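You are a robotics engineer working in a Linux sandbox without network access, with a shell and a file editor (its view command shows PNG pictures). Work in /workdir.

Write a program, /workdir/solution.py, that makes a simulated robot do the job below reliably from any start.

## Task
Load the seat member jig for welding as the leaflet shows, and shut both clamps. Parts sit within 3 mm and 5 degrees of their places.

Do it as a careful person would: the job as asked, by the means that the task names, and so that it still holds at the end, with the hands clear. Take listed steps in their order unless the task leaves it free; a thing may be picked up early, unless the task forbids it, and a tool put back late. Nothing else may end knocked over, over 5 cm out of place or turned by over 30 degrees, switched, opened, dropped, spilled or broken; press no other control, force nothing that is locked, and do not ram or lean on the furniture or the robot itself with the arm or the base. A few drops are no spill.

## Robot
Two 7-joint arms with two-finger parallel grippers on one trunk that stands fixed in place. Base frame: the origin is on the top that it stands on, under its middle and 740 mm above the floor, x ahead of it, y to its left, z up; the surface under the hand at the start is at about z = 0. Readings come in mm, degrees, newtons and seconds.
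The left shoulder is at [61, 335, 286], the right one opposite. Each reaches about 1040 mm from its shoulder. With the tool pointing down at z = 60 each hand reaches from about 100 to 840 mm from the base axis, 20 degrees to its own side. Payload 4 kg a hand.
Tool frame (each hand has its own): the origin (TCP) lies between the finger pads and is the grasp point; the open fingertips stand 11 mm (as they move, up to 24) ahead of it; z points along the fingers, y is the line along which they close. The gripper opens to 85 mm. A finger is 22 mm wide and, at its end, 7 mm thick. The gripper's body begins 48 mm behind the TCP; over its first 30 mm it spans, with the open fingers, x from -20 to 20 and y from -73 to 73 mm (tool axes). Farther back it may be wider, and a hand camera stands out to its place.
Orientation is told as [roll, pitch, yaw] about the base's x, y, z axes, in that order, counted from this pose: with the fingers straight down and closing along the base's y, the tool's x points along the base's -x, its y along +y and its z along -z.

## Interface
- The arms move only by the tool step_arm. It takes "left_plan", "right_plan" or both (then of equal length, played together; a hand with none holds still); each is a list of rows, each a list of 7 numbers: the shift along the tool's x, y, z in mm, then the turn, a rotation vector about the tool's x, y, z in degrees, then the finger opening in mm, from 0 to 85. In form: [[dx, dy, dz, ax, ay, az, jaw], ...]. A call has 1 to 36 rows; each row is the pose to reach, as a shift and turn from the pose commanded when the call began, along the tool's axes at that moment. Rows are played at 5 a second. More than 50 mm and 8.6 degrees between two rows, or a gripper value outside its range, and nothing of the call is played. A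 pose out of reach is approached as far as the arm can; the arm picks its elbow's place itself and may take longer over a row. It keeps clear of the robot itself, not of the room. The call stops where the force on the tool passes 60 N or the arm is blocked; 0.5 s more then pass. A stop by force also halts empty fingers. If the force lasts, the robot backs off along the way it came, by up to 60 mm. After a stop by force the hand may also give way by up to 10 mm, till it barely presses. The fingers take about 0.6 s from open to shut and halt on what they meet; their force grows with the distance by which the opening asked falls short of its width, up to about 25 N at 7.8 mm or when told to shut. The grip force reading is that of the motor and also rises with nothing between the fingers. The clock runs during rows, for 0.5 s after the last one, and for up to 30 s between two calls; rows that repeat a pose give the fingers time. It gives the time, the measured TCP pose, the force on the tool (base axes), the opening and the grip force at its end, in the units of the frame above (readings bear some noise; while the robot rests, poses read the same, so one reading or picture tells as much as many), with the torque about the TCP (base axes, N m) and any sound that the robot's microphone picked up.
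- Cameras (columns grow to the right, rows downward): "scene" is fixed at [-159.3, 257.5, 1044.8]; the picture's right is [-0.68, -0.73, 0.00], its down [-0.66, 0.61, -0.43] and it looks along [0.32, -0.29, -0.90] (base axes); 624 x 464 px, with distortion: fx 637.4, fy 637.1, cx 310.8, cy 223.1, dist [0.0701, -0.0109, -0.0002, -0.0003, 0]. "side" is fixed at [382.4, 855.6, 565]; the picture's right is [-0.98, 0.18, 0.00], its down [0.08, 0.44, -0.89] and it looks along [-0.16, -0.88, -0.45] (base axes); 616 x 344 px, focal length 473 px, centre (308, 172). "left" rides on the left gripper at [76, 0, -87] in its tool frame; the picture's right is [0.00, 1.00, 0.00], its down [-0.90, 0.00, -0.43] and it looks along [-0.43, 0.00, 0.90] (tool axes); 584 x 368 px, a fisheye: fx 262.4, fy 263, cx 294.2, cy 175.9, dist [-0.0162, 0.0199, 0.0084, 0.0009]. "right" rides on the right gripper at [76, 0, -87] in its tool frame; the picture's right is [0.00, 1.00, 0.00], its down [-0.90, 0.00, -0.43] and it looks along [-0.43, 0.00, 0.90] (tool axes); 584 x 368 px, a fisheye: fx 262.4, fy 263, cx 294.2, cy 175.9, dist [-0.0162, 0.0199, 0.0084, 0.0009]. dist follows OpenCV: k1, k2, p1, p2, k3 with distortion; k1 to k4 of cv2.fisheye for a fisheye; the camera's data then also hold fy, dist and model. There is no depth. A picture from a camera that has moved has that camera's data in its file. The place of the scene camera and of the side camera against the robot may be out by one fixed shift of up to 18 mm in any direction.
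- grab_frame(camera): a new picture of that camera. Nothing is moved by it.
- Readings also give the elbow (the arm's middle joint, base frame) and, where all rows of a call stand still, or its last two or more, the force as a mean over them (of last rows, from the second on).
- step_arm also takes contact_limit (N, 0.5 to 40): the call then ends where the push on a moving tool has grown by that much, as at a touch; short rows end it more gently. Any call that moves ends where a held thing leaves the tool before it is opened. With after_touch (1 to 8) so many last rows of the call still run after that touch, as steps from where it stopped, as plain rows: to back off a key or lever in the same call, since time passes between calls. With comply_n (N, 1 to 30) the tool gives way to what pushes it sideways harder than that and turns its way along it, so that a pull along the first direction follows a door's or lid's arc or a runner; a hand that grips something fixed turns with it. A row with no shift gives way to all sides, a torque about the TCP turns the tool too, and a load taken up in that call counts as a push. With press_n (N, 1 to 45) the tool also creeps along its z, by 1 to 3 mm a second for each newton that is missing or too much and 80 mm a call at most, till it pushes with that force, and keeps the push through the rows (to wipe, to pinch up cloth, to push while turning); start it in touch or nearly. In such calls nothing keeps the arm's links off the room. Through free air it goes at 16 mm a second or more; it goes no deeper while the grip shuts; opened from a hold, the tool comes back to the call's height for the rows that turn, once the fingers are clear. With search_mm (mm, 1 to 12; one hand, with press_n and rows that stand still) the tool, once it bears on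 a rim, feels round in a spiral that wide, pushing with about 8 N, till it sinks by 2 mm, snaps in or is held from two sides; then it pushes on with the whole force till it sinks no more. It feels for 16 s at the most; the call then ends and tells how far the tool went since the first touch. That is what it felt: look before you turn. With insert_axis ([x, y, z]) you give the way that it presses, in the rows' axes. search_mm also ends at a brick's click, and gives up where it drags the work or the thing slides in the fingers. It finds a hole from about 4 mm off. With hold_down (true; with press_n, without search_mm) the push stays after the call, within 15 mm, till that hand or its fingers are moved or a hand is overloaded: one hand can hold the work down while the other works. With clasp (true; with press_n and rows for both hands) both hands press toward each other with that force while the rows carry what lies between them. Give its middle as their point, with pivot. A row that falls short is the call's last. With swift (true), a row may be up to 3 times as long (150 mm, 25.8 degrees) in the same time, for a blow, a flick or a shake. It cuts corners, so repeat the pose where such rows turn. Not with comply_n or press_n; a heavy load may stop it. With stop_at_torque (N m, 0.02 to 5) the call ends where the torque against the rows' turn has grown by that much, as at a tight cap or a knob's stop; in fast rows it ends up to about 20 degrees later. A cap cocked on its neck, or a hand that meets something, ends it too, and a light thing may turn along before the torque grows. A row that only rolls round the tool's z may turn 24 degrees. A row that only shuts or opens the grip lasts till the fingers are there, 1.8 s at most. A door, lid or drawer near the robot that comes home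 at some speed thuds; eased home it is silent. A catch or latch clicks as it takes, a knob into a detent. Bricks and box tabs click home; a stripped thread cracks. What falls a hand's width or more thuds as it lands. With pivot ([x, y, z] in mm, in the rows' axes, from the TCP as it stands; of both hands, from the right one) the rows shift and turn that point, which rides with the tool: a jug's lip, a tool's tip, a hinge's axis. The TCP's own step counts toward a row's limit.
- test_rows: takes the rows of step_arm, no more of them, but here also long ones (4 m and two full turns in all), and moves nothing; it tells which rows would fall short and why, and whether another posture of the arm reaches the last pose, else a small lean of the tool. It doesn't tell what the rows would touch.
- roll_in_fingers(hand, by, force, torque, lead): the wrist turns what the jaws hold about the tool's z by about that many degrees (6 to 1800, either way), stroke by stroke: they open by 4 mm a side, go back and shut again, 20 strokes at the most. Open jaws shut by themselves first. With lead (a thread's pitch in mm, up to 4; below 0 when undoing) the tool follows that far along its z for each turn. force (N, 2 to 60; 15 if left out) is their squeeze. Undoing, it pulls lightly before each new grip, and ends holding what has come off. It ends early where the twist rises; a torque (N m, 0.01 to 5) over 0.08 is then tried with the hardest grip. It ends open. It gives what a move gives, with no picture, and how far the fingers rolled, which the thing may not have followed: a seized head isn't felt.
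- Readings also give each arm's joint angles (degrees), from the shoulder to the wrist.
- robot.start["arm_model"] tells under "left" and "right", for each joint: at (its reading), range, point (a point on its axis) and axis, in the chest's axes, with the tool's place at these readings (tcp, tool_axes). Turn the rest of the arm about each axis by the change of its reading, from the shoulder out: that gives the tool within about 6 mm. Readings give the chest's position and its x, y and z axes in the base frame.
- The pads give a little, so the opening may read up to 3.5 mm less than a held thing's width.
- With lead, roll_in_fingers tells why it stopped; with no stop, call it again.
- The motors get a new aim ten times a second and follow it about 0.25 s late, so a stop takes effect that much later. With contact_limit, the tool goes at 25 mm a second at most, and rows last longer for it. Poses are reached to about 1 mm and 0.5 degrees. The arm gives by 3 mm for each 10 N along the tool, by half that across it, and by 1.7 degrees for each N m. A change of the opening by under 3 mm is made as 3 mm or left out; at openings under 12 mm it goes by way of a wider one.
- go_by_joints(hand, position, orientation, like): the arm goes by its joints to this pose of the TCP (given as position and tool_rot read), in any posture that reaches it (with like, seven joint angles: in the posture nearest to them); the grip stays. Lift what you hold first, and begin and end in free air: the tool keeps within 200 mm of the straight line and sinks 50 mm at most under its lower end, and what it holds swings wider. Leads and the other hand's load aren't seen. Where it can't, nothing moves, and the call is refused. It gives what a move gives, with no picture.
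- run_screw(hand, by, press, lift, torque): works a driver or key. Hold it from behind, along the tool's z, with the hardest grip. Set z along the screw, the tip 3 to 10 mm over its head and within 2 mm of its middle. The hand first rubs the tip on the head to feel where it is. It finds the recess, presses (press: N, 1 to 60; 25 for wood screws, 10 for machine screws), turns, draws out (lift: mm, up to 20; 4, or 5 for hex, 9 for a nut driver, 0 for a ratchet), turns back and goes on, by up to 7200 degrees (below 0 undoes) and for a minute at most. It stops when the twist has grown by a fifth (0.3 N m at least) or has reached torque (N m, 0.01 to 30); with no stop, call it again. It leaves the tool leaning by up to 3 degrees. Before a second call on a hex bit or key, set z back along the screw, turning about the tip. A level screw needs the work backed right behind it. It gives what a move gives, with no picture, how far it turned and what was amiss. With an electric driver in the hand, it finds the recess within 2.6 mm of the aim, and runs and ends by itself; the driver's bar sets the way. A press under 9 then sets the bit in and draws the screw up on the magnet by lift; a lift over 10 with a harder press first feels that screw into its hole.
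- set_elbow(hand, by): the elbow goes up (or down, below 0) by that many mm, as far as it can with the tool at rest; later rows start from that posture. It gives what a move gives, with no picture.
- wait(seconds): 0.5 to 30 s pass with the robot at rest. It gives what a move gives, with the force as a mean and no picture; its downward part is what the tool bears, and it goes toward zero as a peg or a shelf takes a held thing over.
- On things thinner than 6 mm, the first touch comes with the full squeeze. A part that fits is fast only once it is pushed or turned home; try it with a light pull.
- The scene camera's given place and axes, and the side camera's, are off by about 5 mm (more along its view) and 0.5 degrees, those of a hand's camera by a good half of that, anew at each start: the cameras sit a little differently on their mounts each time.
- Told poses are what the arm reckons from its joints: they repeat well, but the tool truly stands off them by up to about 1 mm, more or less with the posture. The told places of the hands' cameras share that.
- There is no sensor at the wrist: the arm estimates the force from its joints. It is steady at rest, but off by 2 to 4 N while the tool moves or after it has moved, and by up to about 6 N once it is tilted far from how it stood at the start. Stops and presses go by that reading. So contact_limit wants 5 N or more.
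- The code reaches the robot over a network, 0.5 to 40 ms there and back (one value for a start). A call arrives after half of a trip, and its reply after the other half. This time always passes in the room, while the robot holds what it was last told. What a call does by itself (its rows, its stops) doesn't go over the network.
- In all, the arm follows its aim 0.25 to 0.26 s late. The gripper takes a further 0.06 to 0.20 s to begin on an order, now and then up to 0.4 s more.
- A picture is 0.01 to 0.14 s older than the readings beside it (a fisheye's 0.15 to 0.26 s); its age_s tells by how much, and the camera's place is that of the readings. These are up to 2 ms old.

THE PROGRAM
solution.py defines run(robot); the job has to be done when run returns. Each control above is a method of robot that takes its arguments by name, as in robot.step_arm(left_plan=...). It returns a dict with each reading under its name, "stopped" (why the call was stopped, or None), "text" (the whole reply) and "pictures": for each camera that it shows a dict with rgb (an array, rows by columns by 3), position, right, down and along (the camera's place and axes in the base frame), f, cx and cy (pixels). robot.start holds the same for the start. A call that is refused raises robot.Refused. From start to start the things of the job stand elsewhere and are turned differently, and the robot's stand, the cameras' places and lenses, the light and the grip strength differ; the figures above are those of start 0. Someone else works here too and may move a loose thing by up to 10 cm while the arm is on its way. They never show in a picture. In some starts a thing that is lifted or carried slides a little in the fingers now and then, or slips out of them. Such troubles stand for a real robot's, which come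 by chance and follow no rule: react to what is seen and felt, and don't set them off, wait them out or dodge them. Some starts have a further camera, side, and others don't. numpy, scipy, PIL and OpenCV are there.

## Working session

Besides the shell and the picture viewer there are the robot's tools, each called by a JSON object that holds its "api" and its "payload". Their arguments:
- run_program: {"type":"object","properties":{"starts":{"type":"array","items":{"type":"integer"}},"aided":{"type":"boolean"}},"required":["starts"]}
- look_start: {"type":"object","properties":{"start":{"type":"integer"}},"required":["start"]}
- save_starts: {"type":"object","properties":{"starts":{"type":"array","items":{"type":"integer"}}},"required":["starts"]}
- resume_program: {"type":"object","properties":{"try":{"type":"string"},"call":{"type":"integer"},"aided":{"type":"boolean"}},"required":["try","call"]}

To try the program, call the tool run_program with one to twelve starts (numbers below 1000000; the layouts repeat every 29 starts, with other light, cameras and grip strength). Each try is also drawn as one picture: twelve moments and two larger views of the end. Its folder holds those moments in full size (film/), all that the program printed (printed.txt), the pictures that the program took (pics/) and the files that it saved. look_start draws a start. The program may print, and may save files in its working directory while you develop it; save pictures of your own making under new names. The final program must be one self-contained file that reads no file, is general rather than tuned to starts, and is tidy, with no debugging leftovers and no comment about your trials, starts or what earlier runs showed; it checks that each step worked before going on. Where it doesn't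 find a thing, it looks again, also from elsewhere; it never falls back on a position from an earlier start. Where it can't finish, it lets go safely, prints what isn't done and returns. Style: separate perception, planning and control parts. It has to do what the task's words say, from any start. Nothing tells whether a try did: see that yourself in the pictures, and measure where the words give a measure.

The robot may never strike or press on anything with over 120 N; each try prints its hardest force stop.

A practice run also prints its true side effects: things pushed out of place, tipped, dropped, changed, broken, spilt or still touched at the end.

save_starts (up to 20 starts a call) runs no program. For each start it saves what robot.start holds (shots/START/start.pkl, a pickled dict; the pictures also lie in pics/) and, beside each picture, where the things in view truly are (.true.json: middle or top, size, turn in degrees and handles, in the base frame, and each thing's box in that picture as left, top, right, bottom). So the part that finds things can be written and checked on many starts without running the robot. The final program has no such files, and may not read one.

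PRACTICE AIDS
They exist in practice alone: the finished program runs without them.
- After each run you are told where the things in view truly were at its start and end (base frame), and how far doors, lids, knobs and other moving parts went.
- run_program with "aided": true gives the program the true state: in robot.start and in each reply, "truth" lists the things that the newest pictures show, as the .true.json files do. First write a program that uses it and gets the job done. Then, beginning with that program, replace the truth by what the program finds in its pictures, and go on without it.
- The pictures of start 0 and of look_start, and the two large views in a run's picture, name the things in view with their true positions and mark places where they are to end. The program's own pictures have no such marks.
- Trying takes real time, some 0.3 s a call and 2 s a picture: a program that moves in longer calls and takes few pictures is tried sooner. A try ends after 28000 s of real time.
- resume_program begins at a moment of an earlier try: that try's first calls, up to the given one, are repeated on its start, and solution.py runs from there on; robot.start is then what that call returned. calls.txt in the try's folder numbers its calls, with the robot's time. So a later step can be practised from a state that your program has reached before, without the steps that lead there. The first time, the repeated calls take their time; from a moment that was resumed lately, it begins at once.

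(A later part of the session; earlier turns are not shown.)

```bash
cd /workdir && awk 'length>120' solution.py | wc -l; python -m pyflakes solution.py 2>&1 | head; wc -c solution.py; sed -n 1,520p solution.py
```

```text
0
python3.13: No module named pyflakes
127440 solution.py
"""Load the seat member jig as its leaflet shows, and shut both clamps.

The leaflet's steps: the channel over the four pins, a weld nut on each white
pin, the angle bracket on the pin by the red clamp with its upright toward the
middle, the bridge bracket on the pin by the yellow clamp, both clamps shut.

The file has five parts: shapes, perception, planning, control and the job.
Lengths are in mm and angles in degrees; a pose is a 4 x 4 matrix.
"""
import heapq
import itertools
import time
from dataclasses import dataclass, replace
from functools import lru_cache, partial

import cv2
import numpy as np
from scipy import ndimage
from scipy.sparse import csgraph
from scipy.spatial.transform import Rotation

HANDS = ("left", "right")


# =============================================================================
# Shapes: poses, and models of the jig, the parts and the gripper
# =============================================================================

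UP = np.array([0.0, 0.0, 1.0])
FINGERS_DOWN = np.diag([-1.0, 1.0, -1.0, 1.0])


def pose(position=(0, 0, 0), rpy=(0, 0, 0)):
    result = np.eye(4)
    result[:3, :3] = Rotation.from_euler("xyz", rpy, degrees=True).as_matrix()
    result[:3, 3] = position
    return result


def tool_pose(position, rpy):
    """The pose of a tool whose orientation is given as the robot tells it."""
    return pose(position, rpy) @ FINGERS_DOWN


def tool_rpy(tool):
    return Rotation.from_matrix((tool @ FINGERS_DOWN)[:3, :3]).as_euler("xyz", degrees=True)


def twist(values):
    """A pose from a shift and a rotation vector."""
    result = np.eye(4)
    result[:3, :3] = Rotation.from_rotvec(values[3:], degrees=True).as_matrix()
    result[:3, 3] = values[:3]
    return result


def twist_of(frame):
    return np.r_[frame[:3, 3], Rotation.from_matrix(frame[:3, :3]).as_rotvec(degrees=True)]


def inverse(frame):
    result = np.eye(4)
    result[:3, :3] = frame[:3, :3].T
    result[:3, 3] = -frame[:3, :3].T @ frame[:3, 3]
    return result


def shifted(frame, shift):
    result = frame.copy()
    result[:3, 3] += shift
    return result


def transform(frame, points):
    return np.asarray(points, float) @ frame[:3, :3].T + frame[:3, 3]


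def separation(first, second):
    """The distance and the angle between two poses."""
    step = twist_of(inverse(first) @ second)
    return np.linalg.norm(step[:3]), np.linalg.norm(step[3:])


def unit(vectors):
    return vectors / (np.linalg.norm(vectors, axis=-1, keepdims=True) + 1e-9)


def wrap(angle):
    return (angle + 180) % 360 - 180


def heading(vector):
    return np.degrees(np.arctan2(vector[1], vector[0]))


def direction(angle):
    return np.array([np.cos(np.radians(angle)), np.sin(np.radians(angle)), 0.0])


class Solid:
    """A convex body between two parallel polygons with equally many corners."""

    def __init__(self, corners):
        self.corners = corners = np.asarray(corners, float)
        n = len(corners) // 2
        faces = [(i, (i + 1) % n, i + n) for i in range(n)]
        faces += [(k, k + n // 3, k + 2 * n // 3) for k in (0, n)]
        a, b, c = corners[np.array(faces).T]
        normals = unit(np.cross(b - a, c - a))
        self.normals = normals * np.sign(np.sum((a - corners.mean(0)) * normals, 1))[:, None]
        self.offsets = np.sum(self.normals * a, 1)
        self.edges = [edge for i in range(n) for edge in (
            (i, (i + 1) % n, i, n), (i + n, (i + 1) % n + n, i, n + 1), (i, i + n, i, (i - 1) % n))]
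        self.low, self.high = corners.min(0), corners.max(0)

    def moved(self, frame):
        return Solid(transform(frame, self.corners))

    def distance(self, points):
        """A lower bound of the distance to the body; below 0 inside it."""
        return (self.normals @ points.T - self.offsets[:, None]).max(0)

    def ray_entry(self, eye, points):
        """How far toward each point a ray from the eye enters the body, as a fraction."""
        rate = (points - eye) @ self.normals.T
        crossing = (self.offsets - self.normals @ eye) / np.where(rate == 0, 1e-9, rate)
        entry = np.where(rate < 0, crossing, -np.inf).max(1)
        leave = np.where(rate < 0, np.inf, crossing).min(1)
        return np.where((entry < leave) & (leave > 0), entry, np.inf)

    def edge_points(self, spacing):
        return np.vstack([np.linspace(a, b, int(np.linalg.norm(b - a) / spacing) + 2)
                          for a, b in (self.corners[list(edge[:2])] for edge in self.edges)])


def prism(polygon, axis, start, end):
    polygon = np.asarray(polygon, float)
    return Solid(np.vstack([np.insert(polygon, axis, level, 1) for level in (start, end)]))


def rectangle(x0, x1, y0, y1):
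    return np.array([(x0, y0), (x1, y0), (x1, y1), (x0, y1)], float)


def box(x0, x1, y0, y1, z0, z1):
    return prism(rectangle(x0, x1, y0, y1), 2, z0, z1)


def circle(x, radius, corners=16):
    angles = (np.arange(corners) + 0.5) * 2 * np.pi / corners
    return np.c_[x + radius * np.cos(angles), radius * np.sin(angles)]


def at_height(polygon, z):
    return np.insert(polygon, 2, z, 1)


def in_box(columns, low, high):
    """For points given as columns, whether each lies between these corners."""
    return np.all((columns > low[:, None]) & (columns < high[:, None]), 0)


class Shape:
    """Solids, and the rims of holes or labels on their faces, sampled along their edges.

    To an eye within creases_within of it, the edges between two visible faces count as outline too.
    """

    def __init__(self, solids, rims=(), spacing=3.0, creases_within=0.0):
        self.solids, self.creases_within = solids, creases_within
        edges = [(*solid.corners[[a, b]], *solid.normals[[f, g]], False)
                 for solid in solids for a, b, f, g in solid.edges]
        for rim, normal in rims:
            edges += [(a, b, normal, normal, True) for a, b in zip(rim, np.roll(rim, -1, 0))]
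        samples = []
        for a, b, first, second, is_rim in edges:
            count = max(1, int(np.linalg.norm(b - a) / spacing))
            samples += [np.r_[a + (b - a) * (k + 0.5) / count, unit(b - a), first, second, is_rim]
                        for k in range(count)]
        samples = np.array(samples)
        self.points, self.tangents, self.first_face, self.second_face = np.split(samples[:, :12], 4, 1)
        self.is_rim = samples[:, 12] > 0
        self.corners = np.vstack([solid.corners for solid in solids])
        self.starts = np.cumsum([len(solid.corners) for solid in solids])[:-1]
        self.low, self.high = self.corners.min(0), self.corners.max(0)
        self.middle, self.radius = (self.low + self.high) / 2, np.linalg.norm(self.high - self.low) / 2
        across = 0.3 * (self.first_face - self.second_face)
        self.is_crease = np.minimum(self.distance(self.points + across), self.distance(self.points - across)) > 0

    def ray_entry(self, eye, points):
        return np.min([solid.ray_entry(eye, points) for solid in self.solids], 0)

    def distance(self, points, within=25.0):
        """The distance from each point to the shape, where that is small."""
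        result, columns = np.full(len(points), within), points.T.copy()
        close = np.flatnonzero(in_box(columns, self.low - within, self.high + within))
        columns = columns.take(close, 1)
        for solid in self.solids if len(close) else ():
            near = close[in_box(columns, solid.low - within, solid.high + within)]
            if len(near):
                result[near] = np.minimum(result[near], solid.distance(points.take(near, 0)))
        return result

    def outline(self, eye):
        """The samples that an eye sees as an outline or a rim."""
        sight = eye - self.points
        first, second = np.sum(sight * self.first_face, 1) > 0, np.sum(sight * self.second_face, 1) > 0
        if np.linalg.norm(eye - self.middle) < self.creases_within:
            chosen = np.flatnonzero((first | second) & (self.is_crease | self.is_rim))
            beside = self.points[chosen] + 0.1 * (self.first_face[chosen] + self.second_face[chosen])
            return chosen[self.ray_entry(eye, beside) > 1]
        chosen = np.flatnonzero(np.where(self.is_rim, first, first != second))
        outward = unit(np.cross(self.tangents[chosen], sight[chosen]))
        faces = self.first_face[chosen] + self.second_face[chosen]
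        outward *= np.sign(np.sum(outward * faces, 1))[:, None]
        beside = self.points[chosen] + np.where(self.is_rim[chosen, None], 0.1 * faces, 0.4 * outward)
        behind = np.where(self.is_rim[chosen], 0.0, 3.0) / np.linalg.norm(sight[chosen], axis=1)
        return chosen[self.ray_entry(eye, beside) > 1 + behind]


def holes(centres, radii, bottom, top):
    """Both rims of each hole through a level face."""
    return [(at_height(circle(x, radius), z), side * UP)
            for x, radius in zip(centres, radii) for z, side in ((bottom, -1), (top, 1))]


# The jig's frame lies under its middle: x runs from the red clamp to the yellow one.
PLATE_TOP, REST_TOP, SHEET = 16.0, 36.0, 2.7
PIN_X = (-94.0, -36.0, 2.0, 72.0)
PIN_TOP = (63.0, 58.0, 58.0, 81.0)
PIN_TAPER = 8.0
PIVOT_X, PIVOT_Z = 172.0, 66.0
CLAMP_OPEN = 95.0
CLAMP_SIDES = {"red": -1, "yellow": 1}
HANDLE_START, HANDLE_END, HANDLE_RADIUS = 36.0, 94.0, 9.2
LABEL = rectangle(-75.3, 75.3, -60.3, -41.7)


def clamp_mount(side):
    """The frame of a clamp's pivot in the jig's frame; its x points away from the middle."""
    return pose((side * PIVOT_X, 0, PIVOT_Z), (0, 0, 0 if side > 0 else 180))


def build_jig():
    solids = [box(-204.7, 204.7, -64.8, 64.8, 0, PLATE_TOP)]
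    solids += [box(x - 10.7, x + 10.7, -23.8, 23.8, PLATE_TOP - 1, REST_TOP) for x in (-116, -17, 110)]
    solids += [prism(circle(x, 9), 2, PLATE_TOP, 34) for x in (PIN_X[0], PIN_X[3])]
    for x, top in zip(PIN_X, PIN_TOP):
        solids.append(prism(circle(x, 5), 2, PLATE_TOP, top - PIN_TAPER))
        solids.append(Solid(np.vstack([at_height(circle(x, 5), top - PIN_TAPER), at_height(circle(x, 1.5), top)])))
    for side in CLAMP_SIDES.values():
        solids.append(box(side * 150.6, side * 195.7, -21.7, 21.7, PLATE_TOP, 38))
        solids.append(prism([(-20, -28), (20, -28), (8, 8.5), (-8, 8.5)], 1, -9, 9).moved(clamp_mount(side)))
    return Shape(solids, [(at_height(LABEL, PLATE_TOP), UP)], spacing=4.0)


JIG = build_jig()

# A clamp's lever, shut, about its pivot: handle, stem, arm, pad and the pad's screw.
LEVER = Shape([prism(circle(0, HANDLE_RADIUS, 8), 2, HANDLE_START, HANDLE_END),
               box(-7, 7, -4, 4, 0, HANDLE_START), box(-64, 6, -5.6, 5.6, -6, 6),
               prism(circle(-56, 6.5, 8), 2, -25, -15), prism(circle(-56, 3, 8), 2, -15, 16)])


@dataclass(frozen=True)
class Grip:
    """Two opposite faces by which a part can be held: their axis, and the box between them."""
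    axis: int
    low: tuple
    high: tuple
    penalty: float = 0.0

    @property
    def width(self):
        return self.high[self.axis] - self.low[self.axis]


@dataclass(frozen=True, eq=False)
class Kind:
    """A kind of part. It looks the same after a turn by period.

    lies lists how it can rest, and tumbles how it can be stood so that it tips over to upright.
    """
    name: str
    shape: Shape
    period: int
    grips: tuple
    lies: tuple
    tumbles: tuple = ()
    golden: bool = False

    def resting(self, lie, x, y, yaw, level=0.0):
        """Its pose when it rests in this way with its middle over (x, y)."""
        turned = pose(rpy=(0, 0, yaw)) @ pose(rpy=lie)
        middle = transform(turned, self.shape.middle)
        bottom = transform(turned, self.shape.corners)[:, 2].min()
        return shifted(turned, (x - middle[0], y - middle[1], level - bottom))

    def height(self, lie):
        """How high its middle is when it rests in this way."""
        return transform(self.resting(lie, 0, 0, 0), self.shape.middle)[2]

    def twins(self, frame):
        return [frame @ pose(rpy=(0, 0, turn)) for turn in range(0, 360, self.period)]


UPRIGHT = (0, 0, 0)
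CLOSE_BY = 210.0

CHANNEL = Kind(
    "channel",
    Shape([box(-130.3, 130.3, -29, 29, 0, SHEET)]
          + [box(-130.3, 130.3, side * (29 - SHEET), side * 29, 0, 15.7) for side in (-1, 1)],
          holes(PIN_X, (5.4, 6.25, 6.25, 5.4), 0, SHEET), 3.0, CLOSE_BY),
    360, tuple(Grip(1, (x - 20, -29, 0), (x + 20, 29, 16), abs(x) / 8) for x in (0, -20, 20)),
    (UPRIGHT, (180, 0, 0), (90, 0, 0), (-90, 0, 0)))

NUT = Kind(
    "weld nut",
    Shape([box(-9.5, 9.5, -9.5, 9.5, 0, 9)], holes((0,), (5.4,), 0, 9), 1.5, np.inf),
    90, tuple(Grip(axis, (-9.5, -9.5, 0), (9.5, 9.5, 9)) for axis in range(3)),
    (UPRIGHT, (90, 0, 0)))

ANGLE_HOLE = 4.1
ANGLE = Kind(
    "angle bracket",
    Shape([box(-29, 29, -25.4, 25.4, 0, SHEET),
           prism([(-25.4, 0), (25.4, 0), (25.4, 23.2), (11.6, 41.6), (-11.6, 41.6), (-25.4, 23.2)], 0, 29 - SHEET, 29)],
          holes((ANGLE_HOLE,), (5.5,), 0, SHEET), 2.0, CLOSE_BY),
    360, (Grip(0, (29 - SHEET, -20, 17), (29, 20, 42)), Grip(1, (8, -25.5, 0), (40, 25.5, 23))),
    (UPRIGHT, (0, 90, 0), (90, 0, 0), (-90, 0, 0), (0, -144.5, 0)), ((0, 40, 0), (0, -50, 0)))

BRIDGE = Kind(
    "bridge bracket",
    Shape([box(-23.9, 23.9, -25.5, 25.5, 22, 24.5)]
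          + [box(side * 21.4, side * 23.9, -25.5, 25.5, 0, 24.5) for side in (-1, 1)]
          + [box(side * 21.4, side * 48.2, -25.5, 25.5, 0, 2.5) for side in (-1, 1)],
          holes((0,), (5.4,), 22, 24.5), 2.0, CLOSE_BY),
    180, (Grip(0, (-24, -25, 3), (24, 25, 25)), Grip(1, (-24, -25.5, 0), (24, 25.5, 25))),
    (UPRIGHT, (180, 0, 0), (90, 0, 0)), ((0, 60, 0), (0, -60, 0)), golden=True)

KINDS = (CHANNEL, BRIDGE, ANGLE, NUT)
CHANNEL_FLOOR = REST_TOP + SHEET


@dataclass(frozen=True, eq=False)
class Seat:
    """A part's place in the jig's frame, and how far above it the part is clear of its pins."""
    name: str
    kind: Kind
    place: np.ndarray
    entry: float


SEATS = (
    Seat("the channel", CHANNEL, pose((0, 0, REST_TOP)), PIN_TOP[3] - REST_TOP),
    Seat("the first weld nut", NUT, pose((PIN_X[2], 0, CHANNEL_FLOOR)), PIN_TOP[2] - CHANNEL_FLOOR),
    Seat("the second weld nut", NUT, pose((PIN_X[1], 0, CHANNEL_FLOOR)), PIN_TOP[1] - CHANNEL_FLOOR),
    Seat("the angle bracket", ANGLE, pose((PIN_X[0] - ANGLE_HOLE, 0, CHANNEL_FLOOR)), PIN_TOP[0] - CHANNEL_FLOOR),
    Seat("the bridge bracket", BRIDGE, pose((PIN_X[3], 0, CHANNEL_FLOOR)), PIN_TOP[3] - CHANNEL_FLOOR - 22))


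# The robot's trunk: its foot, and the mast that leans back from it with the head on top.
TRUNK_FOOT = [prism(circle(0, 48), 2, 0, 60), box(-45, 40, -36, 36, 60, 90), box(-125, 72, -27, 27, 85, 120)]
TRUNK = Shape(TRUNK_FOOT + [Solid(np.vstack([at_height(circle(0, 24, 8), 115), at_height(circle(-160, 24, 8), 740)])),
                            box(-190, -40, -80, 80, 730, 880)], spacing=50.0)

JAW_OPEN = 85.0
HAND_EYE = (76.0, 0.0, -87.0)
PAD_HALF_WIDTH, PAD_LENGTH, PAD_THICKNESS = 11.0, 37.5, 7.5


def fingertip_reach(opening):
    """How far the fingertips stand ahead of the TCP; they swing forward as they shut."""
    return float(np.interp(opening, (0, 20, 32, 45, 60, 72, 85), (24.0, 24.2, 23.6, 22.1, 19.2, 15.7, 10.9)))


@lru_cache(maxsize=None)
def gripper_solids(opening):
    """The gripper in the tool's frame, as pairs of a solid and the clearance that it should keep."""
    tip, inner = fingertip_reach(opening), opening / 2
    elbow_y, elbow_z = np.interp(opening, (0, 45, 85), (62, 67, 70)), np.interp(opening, (0, 45, 85), (-60, -73, -86))
    solids = [(box(-20, 20, -42, 42, -102, -48), 4.0), (box(-54, -30, -20, 20, -122, -81), 6.0),
              (box(62, 102, -18, 18, -118, -80), 6.0), (box(30, 84, -48, 48, -175, -145), 8.0),
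              (prism(circle(0, 45, 8), 2, -310, -100), 8.0)]
    for side in (-1, 1):
        link = np.array([(inner + 2, tip - 39), (inner + 14, tip - 38), (inner + 31, tip - 44),
                         (elbow_y, elbow_z), (38, -95), (min(inner + 2, 15), -75)])
        solids += [(box(-11, 11, side * inner, side * (inner + PAD_THICKNESS), tip - PAD_LENGTH, tip), 1.0),
                   (box(-8, 8, side * (inner + 7), side * (inner + 12.5), tip - 39, tip - 5.7), 0.5),
                   (prism(link * (side, 1), 0, -18, 18), 3.0)]
    return solids


@lru_cache(maxsize=None)
def gripper_shape(opening):
    return Shape([solid for solid, _ in gripper_solids(opening)], spacing=50.0)


# =============================================================================
# Perception: pictures, fitting shapes to their edges, finding things
# =============================================================================

class View:
    """One picture, with its camera's geometry. mounts holds each camera's correction."""

    def __init__(self, camera, picture, mounts, tool=None, opening=JAW_OPEN):
        self.camera, self.mounts, self.tool = camera, mounts, tool
        self.gripper = None if tool is None else gripper_shape(round(opening))
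        self.rgb = np.asarray(picture["rgb"], np.float32)
        self.lens = {key: picture.get(key) for key in ("f", "fy", "cx", "cy", "dist", "model")}
        self.told = np.eye(4)
        axes = np.column_stack([picture["right"], picture["down"], picture["along"]])
        self.told[:3, :3] = Rotation.from_matrix(axes).as_matrix()
        self.told[:3, 3] = picture["position"]
        self.tones = np.sqrt(self.rgb * 255 + 800)
        self.usable = self._usable_pixels()
        self.bare = self._bare_table()

    @property
    def frame(self):
        return self.told @ twist(self.mounts.get(self.camera, np.zeros(6)))

    @property
    def eye(self):
        return self.frame[:3, 3]

    def project(self, points):
        """Pixel coordinates of points in the base frame; far outside for what is out of sight."""
        x, y, z = np.moveaxis(transform(inverse(self.frame), points), -1, 0)
        lens, k = self.lens, self.lens["dist"]
        if lens["model"] == "fisheye":
            radius = np.hypot(x, y) + 1e-9
            angle = np.minimum(np.arctan2(radius, z), 1.5)
            scale = angle * np.polyval([k[3], k[2], k[1], k[0], 1], angle ** 2) / radius
            a, b = x * scale, y * scale
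        else:
            depth = np.maximum(z, np.hypot(x, y) / 1.5 + 1e-9)
            a, b = x / depth, y / depth
            if k is not None:
                r2 = a * a + b * b
                scale = np.polyval([k[4], k[1], k[0], 1], r2)
                a, b = (a * scale + 2 * k[2] * a * b + k[3] * (r2 + 2 * a * a),
                        b * scale + k[2] * (r2 + 2 * b * b) + 2 * k[3] * a * b)
        return np.stack([lens["f"] * a + lens["cx"], (lens["fy"] or lens["f"]) * b + lens["cy"]], -1)

    def pixel_size(self, point):
        """How many mm one pixel spans at this point."""
        return np.linalg.norm(point - self.eye) / self.lens["f"]

    def sees(self, points):
        return sample(self.usable, self.project(points)) > 0.5

    def _usable_pixels(self):
        """1 inside the lens's circle and beside the hand's own fingers."""
        usable = np.zeros(self.rgb.shape[:2], np.uint8)
        usable[2:-2, 2:-2] = 1
        if self.lens["model"] == "fisheye":
            rows, columns = np.indices(usable.shape)
            usable[np.hypot(columns - self.lens["cx"], rows - self.lens["cy"]) > 1.06 * self.lens["f"]] = 0
        if self.gripper is not None:
            margin = 2 if self.camera in self.mounts else 20
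            for solid in self.gripper.solids:
                if solid.high[2] > -50:
                    pixels = self.project(transform(self.tool, solid.edge_points(10)))
                    hull = cv2.convexHull(np.round(pixels).astype(np.int32))
                    cv2.fillConvexPoly(usable, hull, 0)
                    cv2.polylines(usable, [hull], True, 0, 2 * margin)
        return usable.astype(np.float32)

    def _bare_table(self):
        """From 0 on things to 1 on the bare green table top; metal that mirrors it is darker."""
        logs = np.log(cv2.GaussianBlur(self.rgb, (0, 0), 0.6) + 20)
        red, green, blue = np.moveaxis(logs, -1, 0)
        greenness = np.minimum(green - red, green - blue + 0.15)
        like_table = (greenness > 0.15) & (green - blue < 0.33) & (green - blue > 0.05) & (self.usable > 0)
        if like_table.sum() < 500:
            return np.zeros_like(self.usable)
        by_colour = (greenness - np.median(greenness[like_table]) + 0.16) / 0.14
        by_brightness = (green - np.median(green[like_table]) + 0.5) / 0.2
        return np.clip(np.minimum(by_colour, by_brightness) + 0.5, 0, 1).astype(np.float32)


def sample(image, pixels, smooth=cv2.INTER_LINEAR):
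    """The image's values at these pixel coordinates; 0 outside of it."""
    flat = np.reshape(pixels, (-1, 2)).astype(np.float32)
    padded = np.pad(flat, ((0, 512 - len(flat) % 512), (0, 0))).reshape(-1, 512, 2)
    values = cv2.remap(image, padded, None, smooth)
    return values.reshape(-1, *image.shape[2:])[:len(flat)].reshape(*np.shape(pixels)[:-1], *image.shape[2:])


def level_grid(corner, size, step, z=0.0):
    """Points of a level grid; its first index runs along y and its second along x."""
    x, y = np.meshgrid(corner[0] + step * np.arange(size[0]), corner[1] + step * np.arange(size[1]))
    return np.stack([x, y, np.full_like(x, z, float)], -1)


@dataclass
class Edges:
    """A shape's outline in one view, and the picture's edges that were found beside it."""
    view: View
    points: np.ndarray
    normals: np.ndarray
    found: np.ndarray
    weights: np.ndarray
    is_rim: np.ndarray

    def misses(self, frame):
        return np.sum((self.found - self.view.project(transform(frame, self.points))) * self.normals, 1)

    def hits(self, frame):
        """From 0 to 1, how well each point lies on its edge; blur may make a dark hole look smaller."""
        misses = self.misses(frame)
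        if self.is_rim.any():
            misses -= self.is_rim * np.clip(np.median(misses[self.is_rim]), -1.2, 0)
        slack = np.hypot(1.0, np.where(self.is_rim, 0.8, 0.45) / self.view.pixel_size(frame[:3, 3]))
        return self.weights * np.exp(-(misses / slack) ** 2)


def is_unhidden(eye, points, hiders):
```

```bash
cd /workdir && sed -n 520,1080p solution.py
```

```text
def is_unhidden(eye, points, hiders):
    """For each point, whether none of these pairs of shape and pose stands between it and the eye."""
    before, unhidden = points + 2 * unit(eye - points), np.ones(len(points), bool)
    for shape, frame in hiders:
        unhidden &= shape.ray_entry(transform(inverse(frame), eye), transform(inverse(frame), before)) > 1
    return unhidden


def find_edges(view, shape, frame, reach, hiders=()):
    """Look for the picture's edges up to reach pixels beside the shape's outline."""
    eye = view.eye
    chosen = shape.outline(transform(inverse(frame), eye))
    points = transform(frame, shape.points[chosen])
    visible = view.sees(points) & is_unhidden(eye, points, hiders)
    chosen, points = chosen[visible], points[visible]
    pixels = view.project(points)
    along = unit(view.project(points + 0.5 * shape.tangents[chosen] @ frame[:3, :3].T) - pixels)
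    normals = np.c_[-along[:, 1], along[:, 0]]
    steps = np.arange(-reach - 1, reach + 1.01, 0.25)
    lines = pixels[:, None] + normals[:, None] * steps[:, None]
    profile = np.mean([sample(view.tones, lines + k * along[:, None], cv2.INTER_CUBIC) for k in (-1, 0, 1)], 0)
    contrast = np.linalg.norm(profile[:, 6:] - profile[:, :-6], axis=2)
    before, here, after, steps = contrast[:, :-2], contrast[:, 1:-1], contrast[:, 2:], steps[4:-4]
    merit = np.where((here > before) & (here >= after), here * np.exp(-(steps / reach) ** 2), 0)
    best = np.arange(len(merit)), merit.argmax(1)
    bend = np.minimum(before[best] - 2 * here[best] + after[best], -1e-6)
    offsets = steps[best[1]] + np.clip(0.125 * (before[best] - after[best]) / bend, -0.25, 0.25)
    weights = np.where(merit[best] > 0, np.clip((here[best] - 4) / 8, 0, 1), 0)
    return Edges(view, shape.points[chosen], normals, pixels + normals * offsets[:, None], weights,
                 shape.is_rim[chosen])


def twist_rates(edges, frame, about):
    """How fast each outline point crosses its edge as the shape shifts and turns in the frame about."""
    points = transform(frame, edges.points)
    pixels = edges.view.project(points)
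    rates = np.column_stack([np.sum((edges.view.project(points + 0.1 * axis) - pixels) * edges.normals, 1) / 0.1
                             for axis in about[:3, :3].T])
    return np.hstack([rates, np.radians(np.cross(transform(inverse(about), points), rates))])


ON_TABLE = np.array([20.0, 20.0, 1e-3, 1e-3, 1e-3, 20.0])
MOUNT_DOUBT = np.array([4.0, 4.0, 4.0, 0.35, 0.35, 0.35])
EDGE_DOUBT = 2.0


def fit_shape(views, shape, frame, reaches, doubt=ON_TABLE, axes=None, hiders=(), calibrate=()):
    """Move the shape till its outline lies on the pictures' edges.

    doubt tells how far it may shift along and turn about the frame axes (by default
    the base's axes at its middle). The mounts of the cameras named in calibrate are
    fitted along with it.
    """
    axes = pose(transform(frame, shape.middle)) if axes is None else axes
    mounts = views[0].mounts
    placed = lambda values: axes @ twist(values[:6]) @ inverse(axes) @ frame
    values = np.concatenate([np.zeros(6)] + [mounts.get(camera, np.zeros(6)) for camera in calibrate])
    stiffness = (EDGE_DOUBT / np.concatenate([doubt] + [MOUNT_DOUBT] * len(calibrate))) ** 2
    for reach in reaches:
        now, blocks = placed(values), []
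        for view in views:
            edges = find_edges(view, shape, now, reach, hiders)
            rates = np.zeros((len(edges.points), len(values)))
            rates[:, :6] = twist_rates(edges, now, axes)
            if view.camera in calibrate:
                first = 6 + 6 * calibrate.index(view.camera)
                rates[:, first:first + 6] = -twist_rates(edges, now, view.frame)
            blocks.append((rates, edges.misses(now), edges.weights))
        rates, misses, weights = (np.concatenate(column) for column in zip(*blocks))
        step = np.zeros(len(values))
        for spread in reach * np.array([1.0, 0.6, 0.4, 0.3, 0.25, 0.25]):
            robust = weights / (1 + ((misses - rates @ step) / spread) ** 2)
            step = np.linalg.solve(rates.T @ (rates * robust[:, None]) + np.diag(stiffness),
                                   rates.T @ (robust * misses) - stiffness * values)
        values = values + step
        for index, camera in enumerate(calibrate):
            mounts[camera] = values[6 + 6 * index:12 + 6 * index]
    return placed(values)


def edge_support(views, shape, frame, hiders=()):
    """The share of the shape's visible outline and rims that lies on edges; the worse of the two counts more."""
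    found = [find_edges(view, shape, frame, 2.5, hiders) for view in views]
    hits = np.concatenate([edges.hits(frame) for edges in found])
    is_rim = np.concatenate([edges.is_rim for edges in found])
    if len(hits) < 12:
        return 0.0
    shares = [hits[group].mean() for group in (is_rim, ~is_rim) if group.sum() >= 6]
    return float(0.6 * min(shares) + 0.4 * np.mean(shares))


def spot_jig(views):
    """The jig's rough pose, from its blue plate and its yellow label and blocks; None if unseen."""
    step, corner, half = 5.0, (-300.0, -1000.0), 45
    grid = level_grid(corner, (280, 400), step, PLATE_TOP)
    blue, yellow, weight = (np.zeros(grid.shape[:2], np.float32) for _ in range(3))
    for view in views:
        pixels = view.project(grid)
        red_, green_, blue_ = np.moveaxis(np.log(sample(view.rgb, pixels) + 20), -1, 0)
        seen = sample(view.usable, pixels)
        blue += seen * ((blue_ - red_ > 0.3) & (blue_ - green_ > 0.15))
        yellow += seen * ((red_ - blue_ > 0.6) & (green_ - blue_ > 0.45))
        weight += seen
    blue, yellow = blue / np.maximum(weight, 1), yellow / np.maximum(weight, 1)
    best = (0.0, None)
    around = level_grid((-half * step,) * 2, (2 * half + 1,) * 2, step)
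    for yaw in range(0, 360, 3):
        x, y, _ = np.moveaxis(transform(pose(rpy=(0, 0, -yaw)), around), -1, 0)
        plate, rim = (abs(x) < 205) & (abs(y) < 65), (abs(x) < 220) & (abs(y) < 80)
        label = (abs(x) < 75) & (abs(y + 51) < 9)
        blocks = (abs(abs(x) - PIVOT_X) < 23) & (abs(y) < 22)
        mean = lambda mask: (mask / mask.sum()).astype(np.float32)
        score = (cv2.filter2D(blue, -1, mean(plate & ~label & ~blocks) - mean(rim & ~plate))
                 + cv2.filter2D(yellow, -1, 0.5 * mean(label) + 0.3 * mean(blocks) - 0.8 * mean(plate)))
        if score.max() > best[0]:
            x, y, _ = grid[np.unravel_index(score.argmax(), score.shape)]
            best = (score.max(), pose((x, y, 0), (0, 0, yaw)))
    return best[1] if best[0] > 0.4 else None


class Plan:
    """A level patch of cells, on which views and shapes are laid out as seen from an eye."""

    def __init__(self, centre, half, step, z):
        self.step, self.z, self.size = step, z, 2 * int(half / step) + 1
        self.corner = np.asarray(centre[:2]) - step * (self.size // 2)
        self.cells = level_grid(self.corner, (self.size, self.size), step, z)

    def locate(self, points, eye):
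        """Column and row of the cells that the eye sees in line with these points."""
        sight = points - eye
        on_plan = eye[:2] + sight[..., :2] * (self.z - eye[2]) / np.minimum(sight[..., 2:], -10)
        return (on_plan - self.corner) / self.step

    def shadow(self, shape, frame, eye):
        """1 on the cells that the eye sees in line with the shape."""
        mask = np.zeros((self.size, self.size), np.uint8)
        spots = np.int32(8 * self.locate(transform(frame, shape.corners), eye))
        for corners in np.split(spots, shape.starts):
            cv2.fillConvexPoly(mask, cv2.convexHull(corners), 1, shift=3)
        return mask

    def evidence(self, view, known):
        """1 where the view shows a thing, -1 where it shows bare table; and where it can tell."""
        pixels = view.project(self.cells)
        told = sample(view.usable, pixels)
        for shape, frame in known:
            told *= 1 - cv2.dilate(self.shadow(shape, frame, view.eye), np.ones((3, 3)))
        return (1 - 2 * sample(view.bare, pixels)) * told, told


def match_silhouettes(plan, layers, kind, lie, count):
    """The best few rough poses of a part with its middle on the plan. layers pairs each eye with its evidence."""
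    centre = plan.cells[plan.size // 2, plan.size // 2]
    posed = lambda point, yaw: kind.resting(lie, *point[:2], yaw, plan.z - kind.height(lie))
    radius = kind.shape.radius
    stamp = Plan(centre, 1.15 * radius + 4 * plan.step, plan.step, plan.z)
    yaws = np.linspace(0, kind.period if lie == UPRIGHT else 360, int(kind.period * radius / plan.step / 90) + 4,
                       endpoint=False)
    scores = np.zeros((len(yaws), plan.size, plan.size), np.float32)
    for score, frame in zip(scores, (posed(centre, yaw) for yaw in yaws)):
        for eye, evidence in layers:
            body = stamp.shadow(kind.shape, frame, eye)
            inner, outer = body - cv2.erode(body, np.ones((5, 5))), cv2.dilate(body, np.ones((5, 5))) - body
            kernel = 0.2 * body / body.sum() + 0.3 * inner / inner.sum() - 0.5 * outer / max(outer.sum(), 1)
            score += cv2.filter2D(evidence, -1, kernel.astype(np.float32), borderType=cv2.BORDER_CONSTANT)
    width = max(3, int(radius / plan.step / 2))
    peaks = np.argwhere((scores == ndimage.maximum_filter(scores, (len(yaws) // 8 + 2, width, width), mode="wrap"))
                        & (scores > 0.15 * len(layers)))
    peaks = peaks[np.argsort(-scores[tuple(peaks.T)])[:count]]
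    return [(scores[k, row, column] / len(layers), posed(plan.cells[row, column], yaws[k])) for k, row, column in peaks]


def best_views(views, point, known, count):
    """The views that show a place most sharply and from above."""
    def merit(view):
        shown = is_unhidden(view.eye, point + 9 * ring, known).mean() * view.sees(point + 25 * ring).mean()
        return (shown * unit(view.eye - point)[2]) ** 2 / view.pixel_size(point)

    ring = np.array([direction(angle) for angle in range(0, 360, 45)])
    merits = np.array([merit(view) for view in views])
    return [views[k] for k in np.argsort(-merits)[:count] if merits[k] > 0.3 * merits.max()]


def has_its_colour(views, kind, frame, known):
    """Whether the thing at this pose is golden or grey, as its kind should be."""
    points = transform(frame, 0.7 * (kind.shape.points - kind.shape.middle) + kind.shape.middle)
    shown = [points[view.sees(points) & is_unhidden(view.eye, points, known)] for view in views]
    colours = np.vstack([sample(view.rgb, view.project(own)) for view, own in zip(views, shown)])
    if not len(colours):
        return False
    red, green, blue = np.log(colours + 20).T
    golden = np.mean((red - blue > 0.35) & (green - blue > 0.25))
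    coloured = np.mean(abs(red - blue) > 0.45)
    return golden > 0.3 if kind.golden else coloured < 0.4


# How well a part has to fit the pictures to be worth a closer look, to count as seen, and to be no look-alike.
LIKELY, SURE, CERTAIN = 0.45, 0.5, 0.57


@dataclass(eq=False)
class Sighting:
    """A part that was seen, and how well it fitted the pictures."""
    kind: Kind
    frame: np.ndarray
    score: float

    @property
    def middle(self):
        return transform(self.frame, self.kind.shape.middle)


def inspect_place(views, kind, lie, centre, spread, known):
    """The best fit of a part that lies within spread of a place; None if there is none."""
    height = kind.height(lie)
    views = best_views(views, np.r_[centre[:2], height], known, 4)
    if not views:
        return None
    plan = Plan(centre, spread + 1.2 * kind.shape.radius, 0.7 + kind.shape.radius / 45, height)
    layers = [(view.eye, plan.evidence(view, known)[0]) for view in views]
    sightings = []
    for match, rough in match_silhouettes(plan, layers, kind, lie, 4):
        frame = fit_shape(views, kind.shape, rough, (5, 3, 2, 2), hiders=known)
        if has_its_colour(views, kind, frame, known):
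            support = edge_support(views, kind.shape, frame, known)
            sightings.append(Sighting(kind, frame, 0.35 * match + 0.65 * support))
    return max(sightings, key=lambda sighting: sighting.score, default=None)


def find_parts(views, kind, lies, centre, spread, known, wanted, least):
    """Up to so many parts of a kind that the views show on the table near a place, with more than the least score."""
    plan = Plan(centre, spread + kind.shape.radius, 2 + kind.shape.radius / 40, 5.0)
    total, weight = np.zeros((2, plan.size, plan.size), np.float32)
    for view in views:
        evidence, told = plan.evidence(view, known)
        sight = view.eye - plan.cells
        trust = np.float32((sight[..., 2] / np.linalg.norm(sight, axis=2)) ** 4 * view.lens["f"] / sight[..., 2])
        total += trust * evidence
        weight += trust * told
    overhead = [(np.r_[centre[:2], 1e5], total / (weight + 0.02))]
    places, sightings = [], []
    roughs = [found for lie in lies for found in match_silhouettes(plan, overhead, kind, lie, 60)]
    for _, rough in sorted(roughs, key=lambda found: -found[0]):
        place = transform(rough, kind.shape.middle)
        taken = places + [sighting.middle for sighting in sightings]
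        if np.linalg.norm((place - centre)[:2]) > spread or any(np.linalg.norm(place - other) < 20 for other in taken):
            continue
        places.append(place)
        fits = filter(None, (inspect_place(views, kind, lie, place, 20, known) for lie in lies))
        best = max(fits, key=lambda sighting: sighting.score, default=None)
        if best and best.score > least and all(np.linalg.norm(best.middle - other.middle) > 15 for other in sightings):
            sightings.append(best)
        if len(sightings) == wanted or len(places) == wanted + 5:
            break
    return sightings


def share_shown(view, kind, frame, known):
    """The share of a part's outline in this view that other things don't hide."""
    seen, in_picture = (len(find_edges(view, kind.shape, frame, 2, hiders).points) for hiders in (known, ()))
    return seen / max(in_picture, 1)


def share_covered(kind, frame, known):
    """The share of a part's edges that lie under other things."""
    points = transform(frame, kind.shape.points[::3]) + UP
    return 1 - is_unhidden(frame[:3, 3] + 1e4 * UP, points, known).mean()


# How far a part may shift and turn from where it is expected.
AS_SEEN = np.array([1.0, 1.0, 0.3, 1e-3, 1e-3, 3.0])
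GRIPPED = np.array([1.0, 0.4, 0.3, 1e-3, 1e-3, 0.7])
IN_FINGERS = np.array([0.5, 0.4, 4.0, 0.7, 2.0, 0.7])
ON_PINS = np.array([0.5, 0.5, 0.3, 0.5, 0.5, 5.0])
ON_PIVOT = np.array([0.3, 0.3, 0.3, 1e-3, 10.0, 1e-3])


def confirm_part(view, part, known):
    """The part's pose from close by; None if the view shows that it is no longer where it was seen."""
    if share_shown(view, part.kind, part.frame, known) < 0.6:
        return part.frame
    frame = fit_shape([view], part.kind.shape, part.frame, (8, 5, 3, 2), AS_SEEN, hiders=known)
    distance, angle = separation(part.frame, frame)
    in_place = distance < 6 and angle < 10 and edge_support([view], part.kind.shape, frame, known) > 0.35
    return frame if in_place else None


def fit_in_fingers(view, kind, frame, guesses, doubt, known):
    """The best fit of a part between the fingers from guesses of how it has moved; and its support.

    A fit loses for each way in which it has moved, and where it has sunk through a known thing.
    """
    closing = view.tool[:3, 1]
    axes = pose(transform(view.tool, (0, 0, 17)), (np.degrees(np.arcsin(closing[2])), 0, heading(closing) - 90))
    fits, covered = [], share_covered(kind, frame, known)
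    for guess in guesses:
        moved = axes @ twist(guess) @ inverse(axes) @ frame
        fitted = fit_shape([view], kind.shape, moved, (6, 4, 3, 2), doubt, axes, known)
        sunk = max(0.0, share_covered(kind, fitted, known) - covered - 0.05)
        fits.append((edge_support([view], kind.shape, fitted, known) - 0.07 * np.count_nonzero(guess) - sunk, fitted))
    return max(fits, key=lambda fit: fit[0])[::-1]


def fit_gripped(view, kind, frame, known, is_square):
    """The pose of a part that the fingers have just shut on; None if it isn't near where it is expected."""
    if share_shown(view, kind, frame, known) < 0.6:
        return frame
    turns = (0,) if is_square else (-45, -36, -27, -18, -9, 9, 18, 27, 36, 45)
    guesses = [(push, 0, 0, 0, 0, turn) for push in range(-25, 26, 5) for turn in turns]
    frame, support = fit_in_fingers(view, kind, frame, guesses, GRIPPED, known)
    return frame if support > 0.35 else None


def fit_held(view, kind, held, known):
    """A held part's pose in the tool's frame, where it may have slid down or tipped; a heavy one may tip far."""
    def best_of(pushes, tips):
        guesses = [(push, 0, -drop, 0, tip, 0) for push, drop, tip in itertools.product(pushes, (0, 4, 8, -4), tips)]
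        return fit_in_fingers(view, kind, view.tool @ held, guesses, IN_FINGERS, known)

    frame, support = best_of((0,), range(-16, 17, 8))
    if support < 0.62 and kind is not NUT:
        frame, support = best_of((0, -3, 3, -6, 6), range(-42, 43, 7))
    return inverse(view.tool) @ frame if support > 0.38 else held


def is_on_pins(frame, goal):
    """Whether a part is so far down on its pins that it settles at its goal when it is let go."""
    step = twist_of(inverse(goal) @ frame)
    return np.linalg.norm(step[:2]) < 3 and abs(step[2]) < 7 and np.linalg.norm(step[3:]) < 4.5


def fit_seated(views, kind, goal, known):
    """How well the views bear out a part on the pins of this goal, and its pose; a nut may have turned there."""
    turns = range(-40, 41, 10) if kind is NUT else (0,)
    fits = [fit_shape(views, kind.shape, goal @ pose(rpy=(0, 0, turn)), (4, 3, 2, 2), ON_PINS, hiders=known)
            for turn in turns]
    return max(((edge_support(views, kind.shape, frame, known), frame) for frame in fits), key=lambda fit: fit[0])


def lever_angle(views, mount, known):
    """How far a clamp's lever stands open."""
    fits = []
    for angle in range(0, 100, 8):
        frame = fit_shape(views, LEVER, mount @ pose(rpy=(0, angle, 0)), (6, 4, 2), ON_PIVOT, mount, known)
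        fits.append((edge_support(views, LEVER, frame, known), twist_of(inverse(mount) @ frame)[4]))
    return max(fits)[1]


def is_gone(views, part):
    """Whether the views show bare table where a part lay."""
    points = transform(part.frame, 0.8 * (part.kind.shape.points - part.kind.shape.middle) + part.kind.shape.middle)
    bare = np.concatenate([sample(view.bare, view.project(points))[view.sees(points)] for view in views])
    return len(bare) > len(points) / 2 and bare.mean() > 0.7


def strange_edges(view, known, blur):
    """Maps of the edges that no known thing accounts for, one for each of 16 ways they may run.

    A crowd of edges, as in print, counts for little.
    """
    smooth = cv2.GaussianBlur(view.tones, (0, 0), 0.7)
    sharp = smooth - cv2.GaussianBlur(view.tones, (0, 0), 2.5)
    slopes = np.sum((cv2.Sobel(sharp, cv2.CV_32F, 1, 0) + 1j * cv2.Sobel(sharp, cv2.CV_32F, 0, 1)) ** 2, 2)
    chosen = cv2.Canny(np.uint8(np.clip(smooth, 0, 255)), 12, 20, L2gradient=True)
    for shape, frame in known:
        points = transform(frame, shape.points)
        pieces = points[:, None] + [[-2.0], [2.0]] * (shape.tangents @ frame[:3, :3].T)[:, None]
        pixels = view.project(pieces[is_unhidden(view.eye, points, known)])
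        cv2.polylines(chosen, list(np.int32(np.round(pixels))), False, 0)
    strength = (chosen > 0) * cv2.erode(view.usable, np.ones((5, 5))) * np.clip((np.sqrt(abs(slopes)) - 8) / 16, 0, 1)
    field = ndimage.gaussian_filter(strength * slopes / (abs(slopes) + 1e-9), blur) * 2.5 * blur
    field /= np.maximum(abs(field), 1)
    maps = [np.float32(np.maximum(-(field * np.exp(-2j * np.pi * k / 16)).real, 0)) for k in range(16)]
    return [layer - cv2.GaussianBlur(layer, (0, 0), 4 * blur) for layer in maps]


def even_directions(count):
    """So many directions, spread evenly over the sphere from top to bottom."""
    z, turn = np.linspace(1, -1, count), np.pi * (3 - np.sqrt(5)) * np.arange(count)
    return np.c_[np.sqrt(1 - z * z) * np.cos(turn), np.sqrt(1 - z * z) * np.sin(turn), z]


def edge_volumes(views, cells, step, directions, known):
    """For each direction and cell, how well the views bear out a strange edge that runs there that way."""
    total, count = np.zeros((len(directions), *cells.shape[:3]), np.float32), np.zeros(cells.shape[:3], np.float32)
    for view in views:
        pixels, blur = view.project(cells), 0.75 * step / view.pixel_size(cells.mean((0, 1, 2)))
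        found = np.stack([sample(layer, pixels) for layer in strange_edges(view, known, blur)])
        rates = np.complex64([(view.project(cells + axis) - pixels) @ (1, 1j) for axis in np.eye(3)])
        for volume, along in zip(total, np.float32(directions)):
            way = np.round(np.angle(np.tensordot(along, rates, 1)) * len(found) / np.pi).astype(int) % len(found)
            volume += np.take_along_axis(found, way[None], 0)[0]
        count += sample(view.usable, pixels)
    total /= np.maximum(count, len(views) / 2)
    return total


def gaps_to(known, points):
    """How far each point is from the table and from the known things; below 0 inside them."""
    return np.min([points[:, 2]] + [shape.distance(transform(inverse(frame), points)) for shape, frame in known], 0)


def all_turns(kind):
    """Turns of a part that cover all the ways in which it can look different, about 12 degrees apart."""
    for up, yaw in itertools.product(even_directions(260), range(0, 360, 12)):
        if heading(up) % 360 < kind.period and (kind is not NUT or up[2] > -0.1):
            yield pose(rpy=(0, -np.degrees(np.arccos(up[2])), yaw)) @ pose(rpy=(0, 0, -heading(up)))


FALLEN_HEIGHT = 75.0
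ANY_WAY = np.full(6, 20.0)
LEVEL = np.array([20.0, 20.0, 20.0, 1e-3, 1e-3, 20.0])


def fallen_guesses(views, kind, centre, spread, known):
    """Rough poses of a part that may lie in any way, the best first, by trying all turns at all places."""
    shape, step = kind.shape, min(kind.shape.radius / 7, 6.0)
    border, size = int(shape.radius / step) + 2, (int(FALLEN_HEIGHT / step) + 1, *[2 * int(spread / step) + 1] * 2)
    corner = np.r_[centre[:2] - spread, 0.0]
    cells = corner + step * (np.moveaxis(np.indices(np.add(size, 2 * border))[::-1], 0, -1) - border)
    directions = even_directions(140)[:70]
    volumes = edge_volumes(views, cells, step, directions, known)
    volumes[:, gaps_to(known, cells.reshape(-1, 3)).reshape(cells.shape[:3]) < -0.8 * step] = -1
    toward_eyes, guesses = unit(np.mean([view.eye for view in views], 0) - centre), []
    for turn in all_turns(kind):
        chosen = shape.outline(shape.middle + 0.7 * CLOSE_BY * toward_eyes @ turn[:3, :3])
        chosen = chosen[np.linspace(0, len(chosen) - 1, 48).astype(int)]
        offsets = np.round(transform(turn, shape.points[chosen] - shape.middle) / step).astype(int) + border
        scores = np.zeros(size, np.float32)
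        for (x, y, z), k in zip(offsets, abs(transform(turn, shape.tangents[chosen]) @ directions.T).argmax(1)):
            scores += volumes[k, z:z + size[0], y:y + size[1], x:x + size[2]]
        for _ in range(2):
            best = np.array(np.unravel_index(scores.argmax(), size))
            guesses.append((scores.max(), pose(corner + step * best[::-1]) @ turn @ pose(-shape.middle)))
            scores[tuple(slice(max(0, k - 4), k + 5) for k in best)] = -np.inf
    return [frame for _, frame in sorted(guesses, key=lambda guess: -guess[0])]


def levelled(kind, frame):
    """The pose turned into the nearest of the part's ways of resting; None if none is near."""
    ups = np.array([twin[2, :3] for lie in kind.lies for twin in kind.twins(pose(rpy=lie))]) @ frame[:3, :3].T
    up, middle = ups[ups[:, 2].argmax()], pose(transform(frame, kind.shape.middle))
    if up[2] < np.cos(np.radians(15)):
        return None
    turn = unit(np.cross(up, UP)) * np.degrees(np.arccos(min(up[2], 1.0)))
    return middle @ twist(np.r_[0, 0, 0, turn]) @ inverse(middle) @ frame


def share_cluttered(views, kind, frame, known):
    """The share of a ring on the table round a part where the views show things that aren't known."""
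    foot = transform(frame, kind.shape.middle) * (1, 1, 0) + 0.5 * UP
    ring = np.array([foot + (kind.shape.radius + 12) * direction(angle) for angle in range(0, 360, 10)])
    return np.mean([(sample(view.bare, view.project(ring)) < 0.5) & view.sees(ring)
                    & is_unhidden(view.eye, ring, known + [(kind.shape, frame)]) for view in views])


def fallen_score(views, kind, frame, known):
    """How well the views bear out a part at this pose; 0 where it couldn't rest there.

    A nut loses where it doesn't lie by itself, as the corner of a bigger thing can look like one.
    """
    is_resting = abs(gaps_to(known, transform(frame, kind.shape.points)).min()) <= 2.5
    if not (is_resting and has_its_colour(views, kind, frame, known)):
        return 0.0
    shown = np.mean([share_shown(view, kind, frame, known) for view in views])
    clutter = max(0.0, share_cluttered(views, kind, frame, known) - 0.1) if kind is NUT else 0.0
    return min(1, shown + 0.25) * edge_support(views, kind.shape, frame, known) - 0.7 * clutter


def fit_fallen(views, kind, rough, known):
    """A part that may lie in any way, fitted from a rough pose; level, unless it clearly leans."""
    frame = fit_shape(views, kind.shape, rough, (6, 4, 3, 2, 2), ANY_WAY, hiders=known)
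    fits = [Sighting(kind, frame, fallen_score(views, kind, frame, known) - 0.07)]
    level = levelled(kind, frame)
    if level is not None:
        level = fit_shape(views, kind.shape, level, (4, 3, 2), LEVEL, hiders=known)
        fits.append(Sighting(kind, level, fallen_score(views, kind, level, known)))
    return max(fits, key=lambda fit: fit.score)


def find_fallen(views, kind, centre, spread, known):
    """Up to three places near this one where a part seems to have fallen, also on the jig; the likeliest first."""
    is_near = lambda first, second: np.linalg.norm(first - second) < 0.5 * kind.shape.radius
    tried, fits, sightings = [], [], []
    for rough in fallen_guesses(views, kind, centre, spread, known):
        place = transform(rough, kind.shape.middle)
        if len(tried) < 80 and sum(is_near(place, other) for other in tried) < 12:
            tried.append(place)
            fits.append(fit_fallen(views, kind, rough, known))
    for fit in sorted(fits, key=lambda fit: -fit.score):
        if fit.score > LIKELY and not any(is_near(fit.middle, other.middle) for other in sightings):
            sightings.append(fit)
    return sightings[:3]


class Room:
    """How high things may stand over each cell of the table, carved out of the pictures.

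    Where a camera sees bare table, the whole ray is free. What no ray has freed counts
    as taken, up to the height above which nothing on the table reaches.
    """
    STEP, CEILING = 5.0, 280.0
    CORNER, SIZE = np.array([-250.0, -850.0]), (260, 350)

    def __init__(self):
        self.cells = level_grid(self.CORNER, self.SIZE, self.STEP)
        self.heights = np.full(self.cells.shape[:2], self.CEILING)
        self._field = None

    def carve(self, view):
        free = cv2.erode(((view.bare > 0.85) * view.usable).astype(np.float32), np.ones((2, 2)))
        for z in np.arange(0, min(self.CEILING, view.eye[2] - 40), 10.0):
            taken = self.heights > z
            seen = sample(free, view.project(self.cells[taken] + z * UP)) > 0.9
            self.heights[taken] = np.where(seen, z, self.heights[taken])
        self._field = None

    def hand_over(self, shape, frame, margin):
        """Free the cells under a thing that is known by its shape from now on."""
        outline = (transform(frame, shape.corners)[:, :2] - self.CORNER) / self.STEP
        covered = np.zeros(self.heights.shape, np.uint8)
        cv2.fillConvexPoly(covered, cv2.convexHull(np.round(outline).astype(np.int32)), 1)
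        self.heights[ndimage.distance_transform_edt(covered == 0) * self.STEP <= margin] = 0
        self._field = None

    def distance(self, points):
        """From each point to the nearest thing that is known only by its height."""
        if self._field is None:
            heights = ndimage.grey_opening(self.heights, size=3)
            levels = np.arange(0, self.CEILING + 60, self.STEP)
            free = levels[:, None, None] >= heights
            self._field = (ndimage.distance_transform_edt(free) * self.STEP - self.STEP / 2).astype(np.float32)
        index = np.c_[points[:, 2], points[:, 1] - self.CORNER[1], points[:, 0] - self.CORNER[0]] / self.STEP
        return ndimage.map_coordinates(self._field, index.T, order=1, mode="nearest")


TABLE_SPREAD = 500.0


class Scene:
    """What is known of the work place: the jig, its clamps, the parts and the room."""

    def __init__(self):
        self.room = Room()
        self.jig = None
        self.clamps = dict.fromkeys(CLAMP_SIDES, CLAMP_OPEN)
        self.loose, self.seated = [], {}
        self.jig_views = []

    def mount(self, clamp):
        return self.jig @ clamp_mount(CLAMP_SIDES[clamp])

    def lever(self, clamp):
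        return self.mount(clamp) @ pose(rpy=(0, self.clamps[clamp], 0))

    def on_jig(self, without=None):
        """The levers and the seated parts, as pairs of shape and pose."""
        return ([(LEVER, self.lever(clamp)) for clamp in self.clamps if clamp != without]
                + [(part.kind.shape, part.frame) for seat, part in self.seated.items() if without not in (seat, part)])
```

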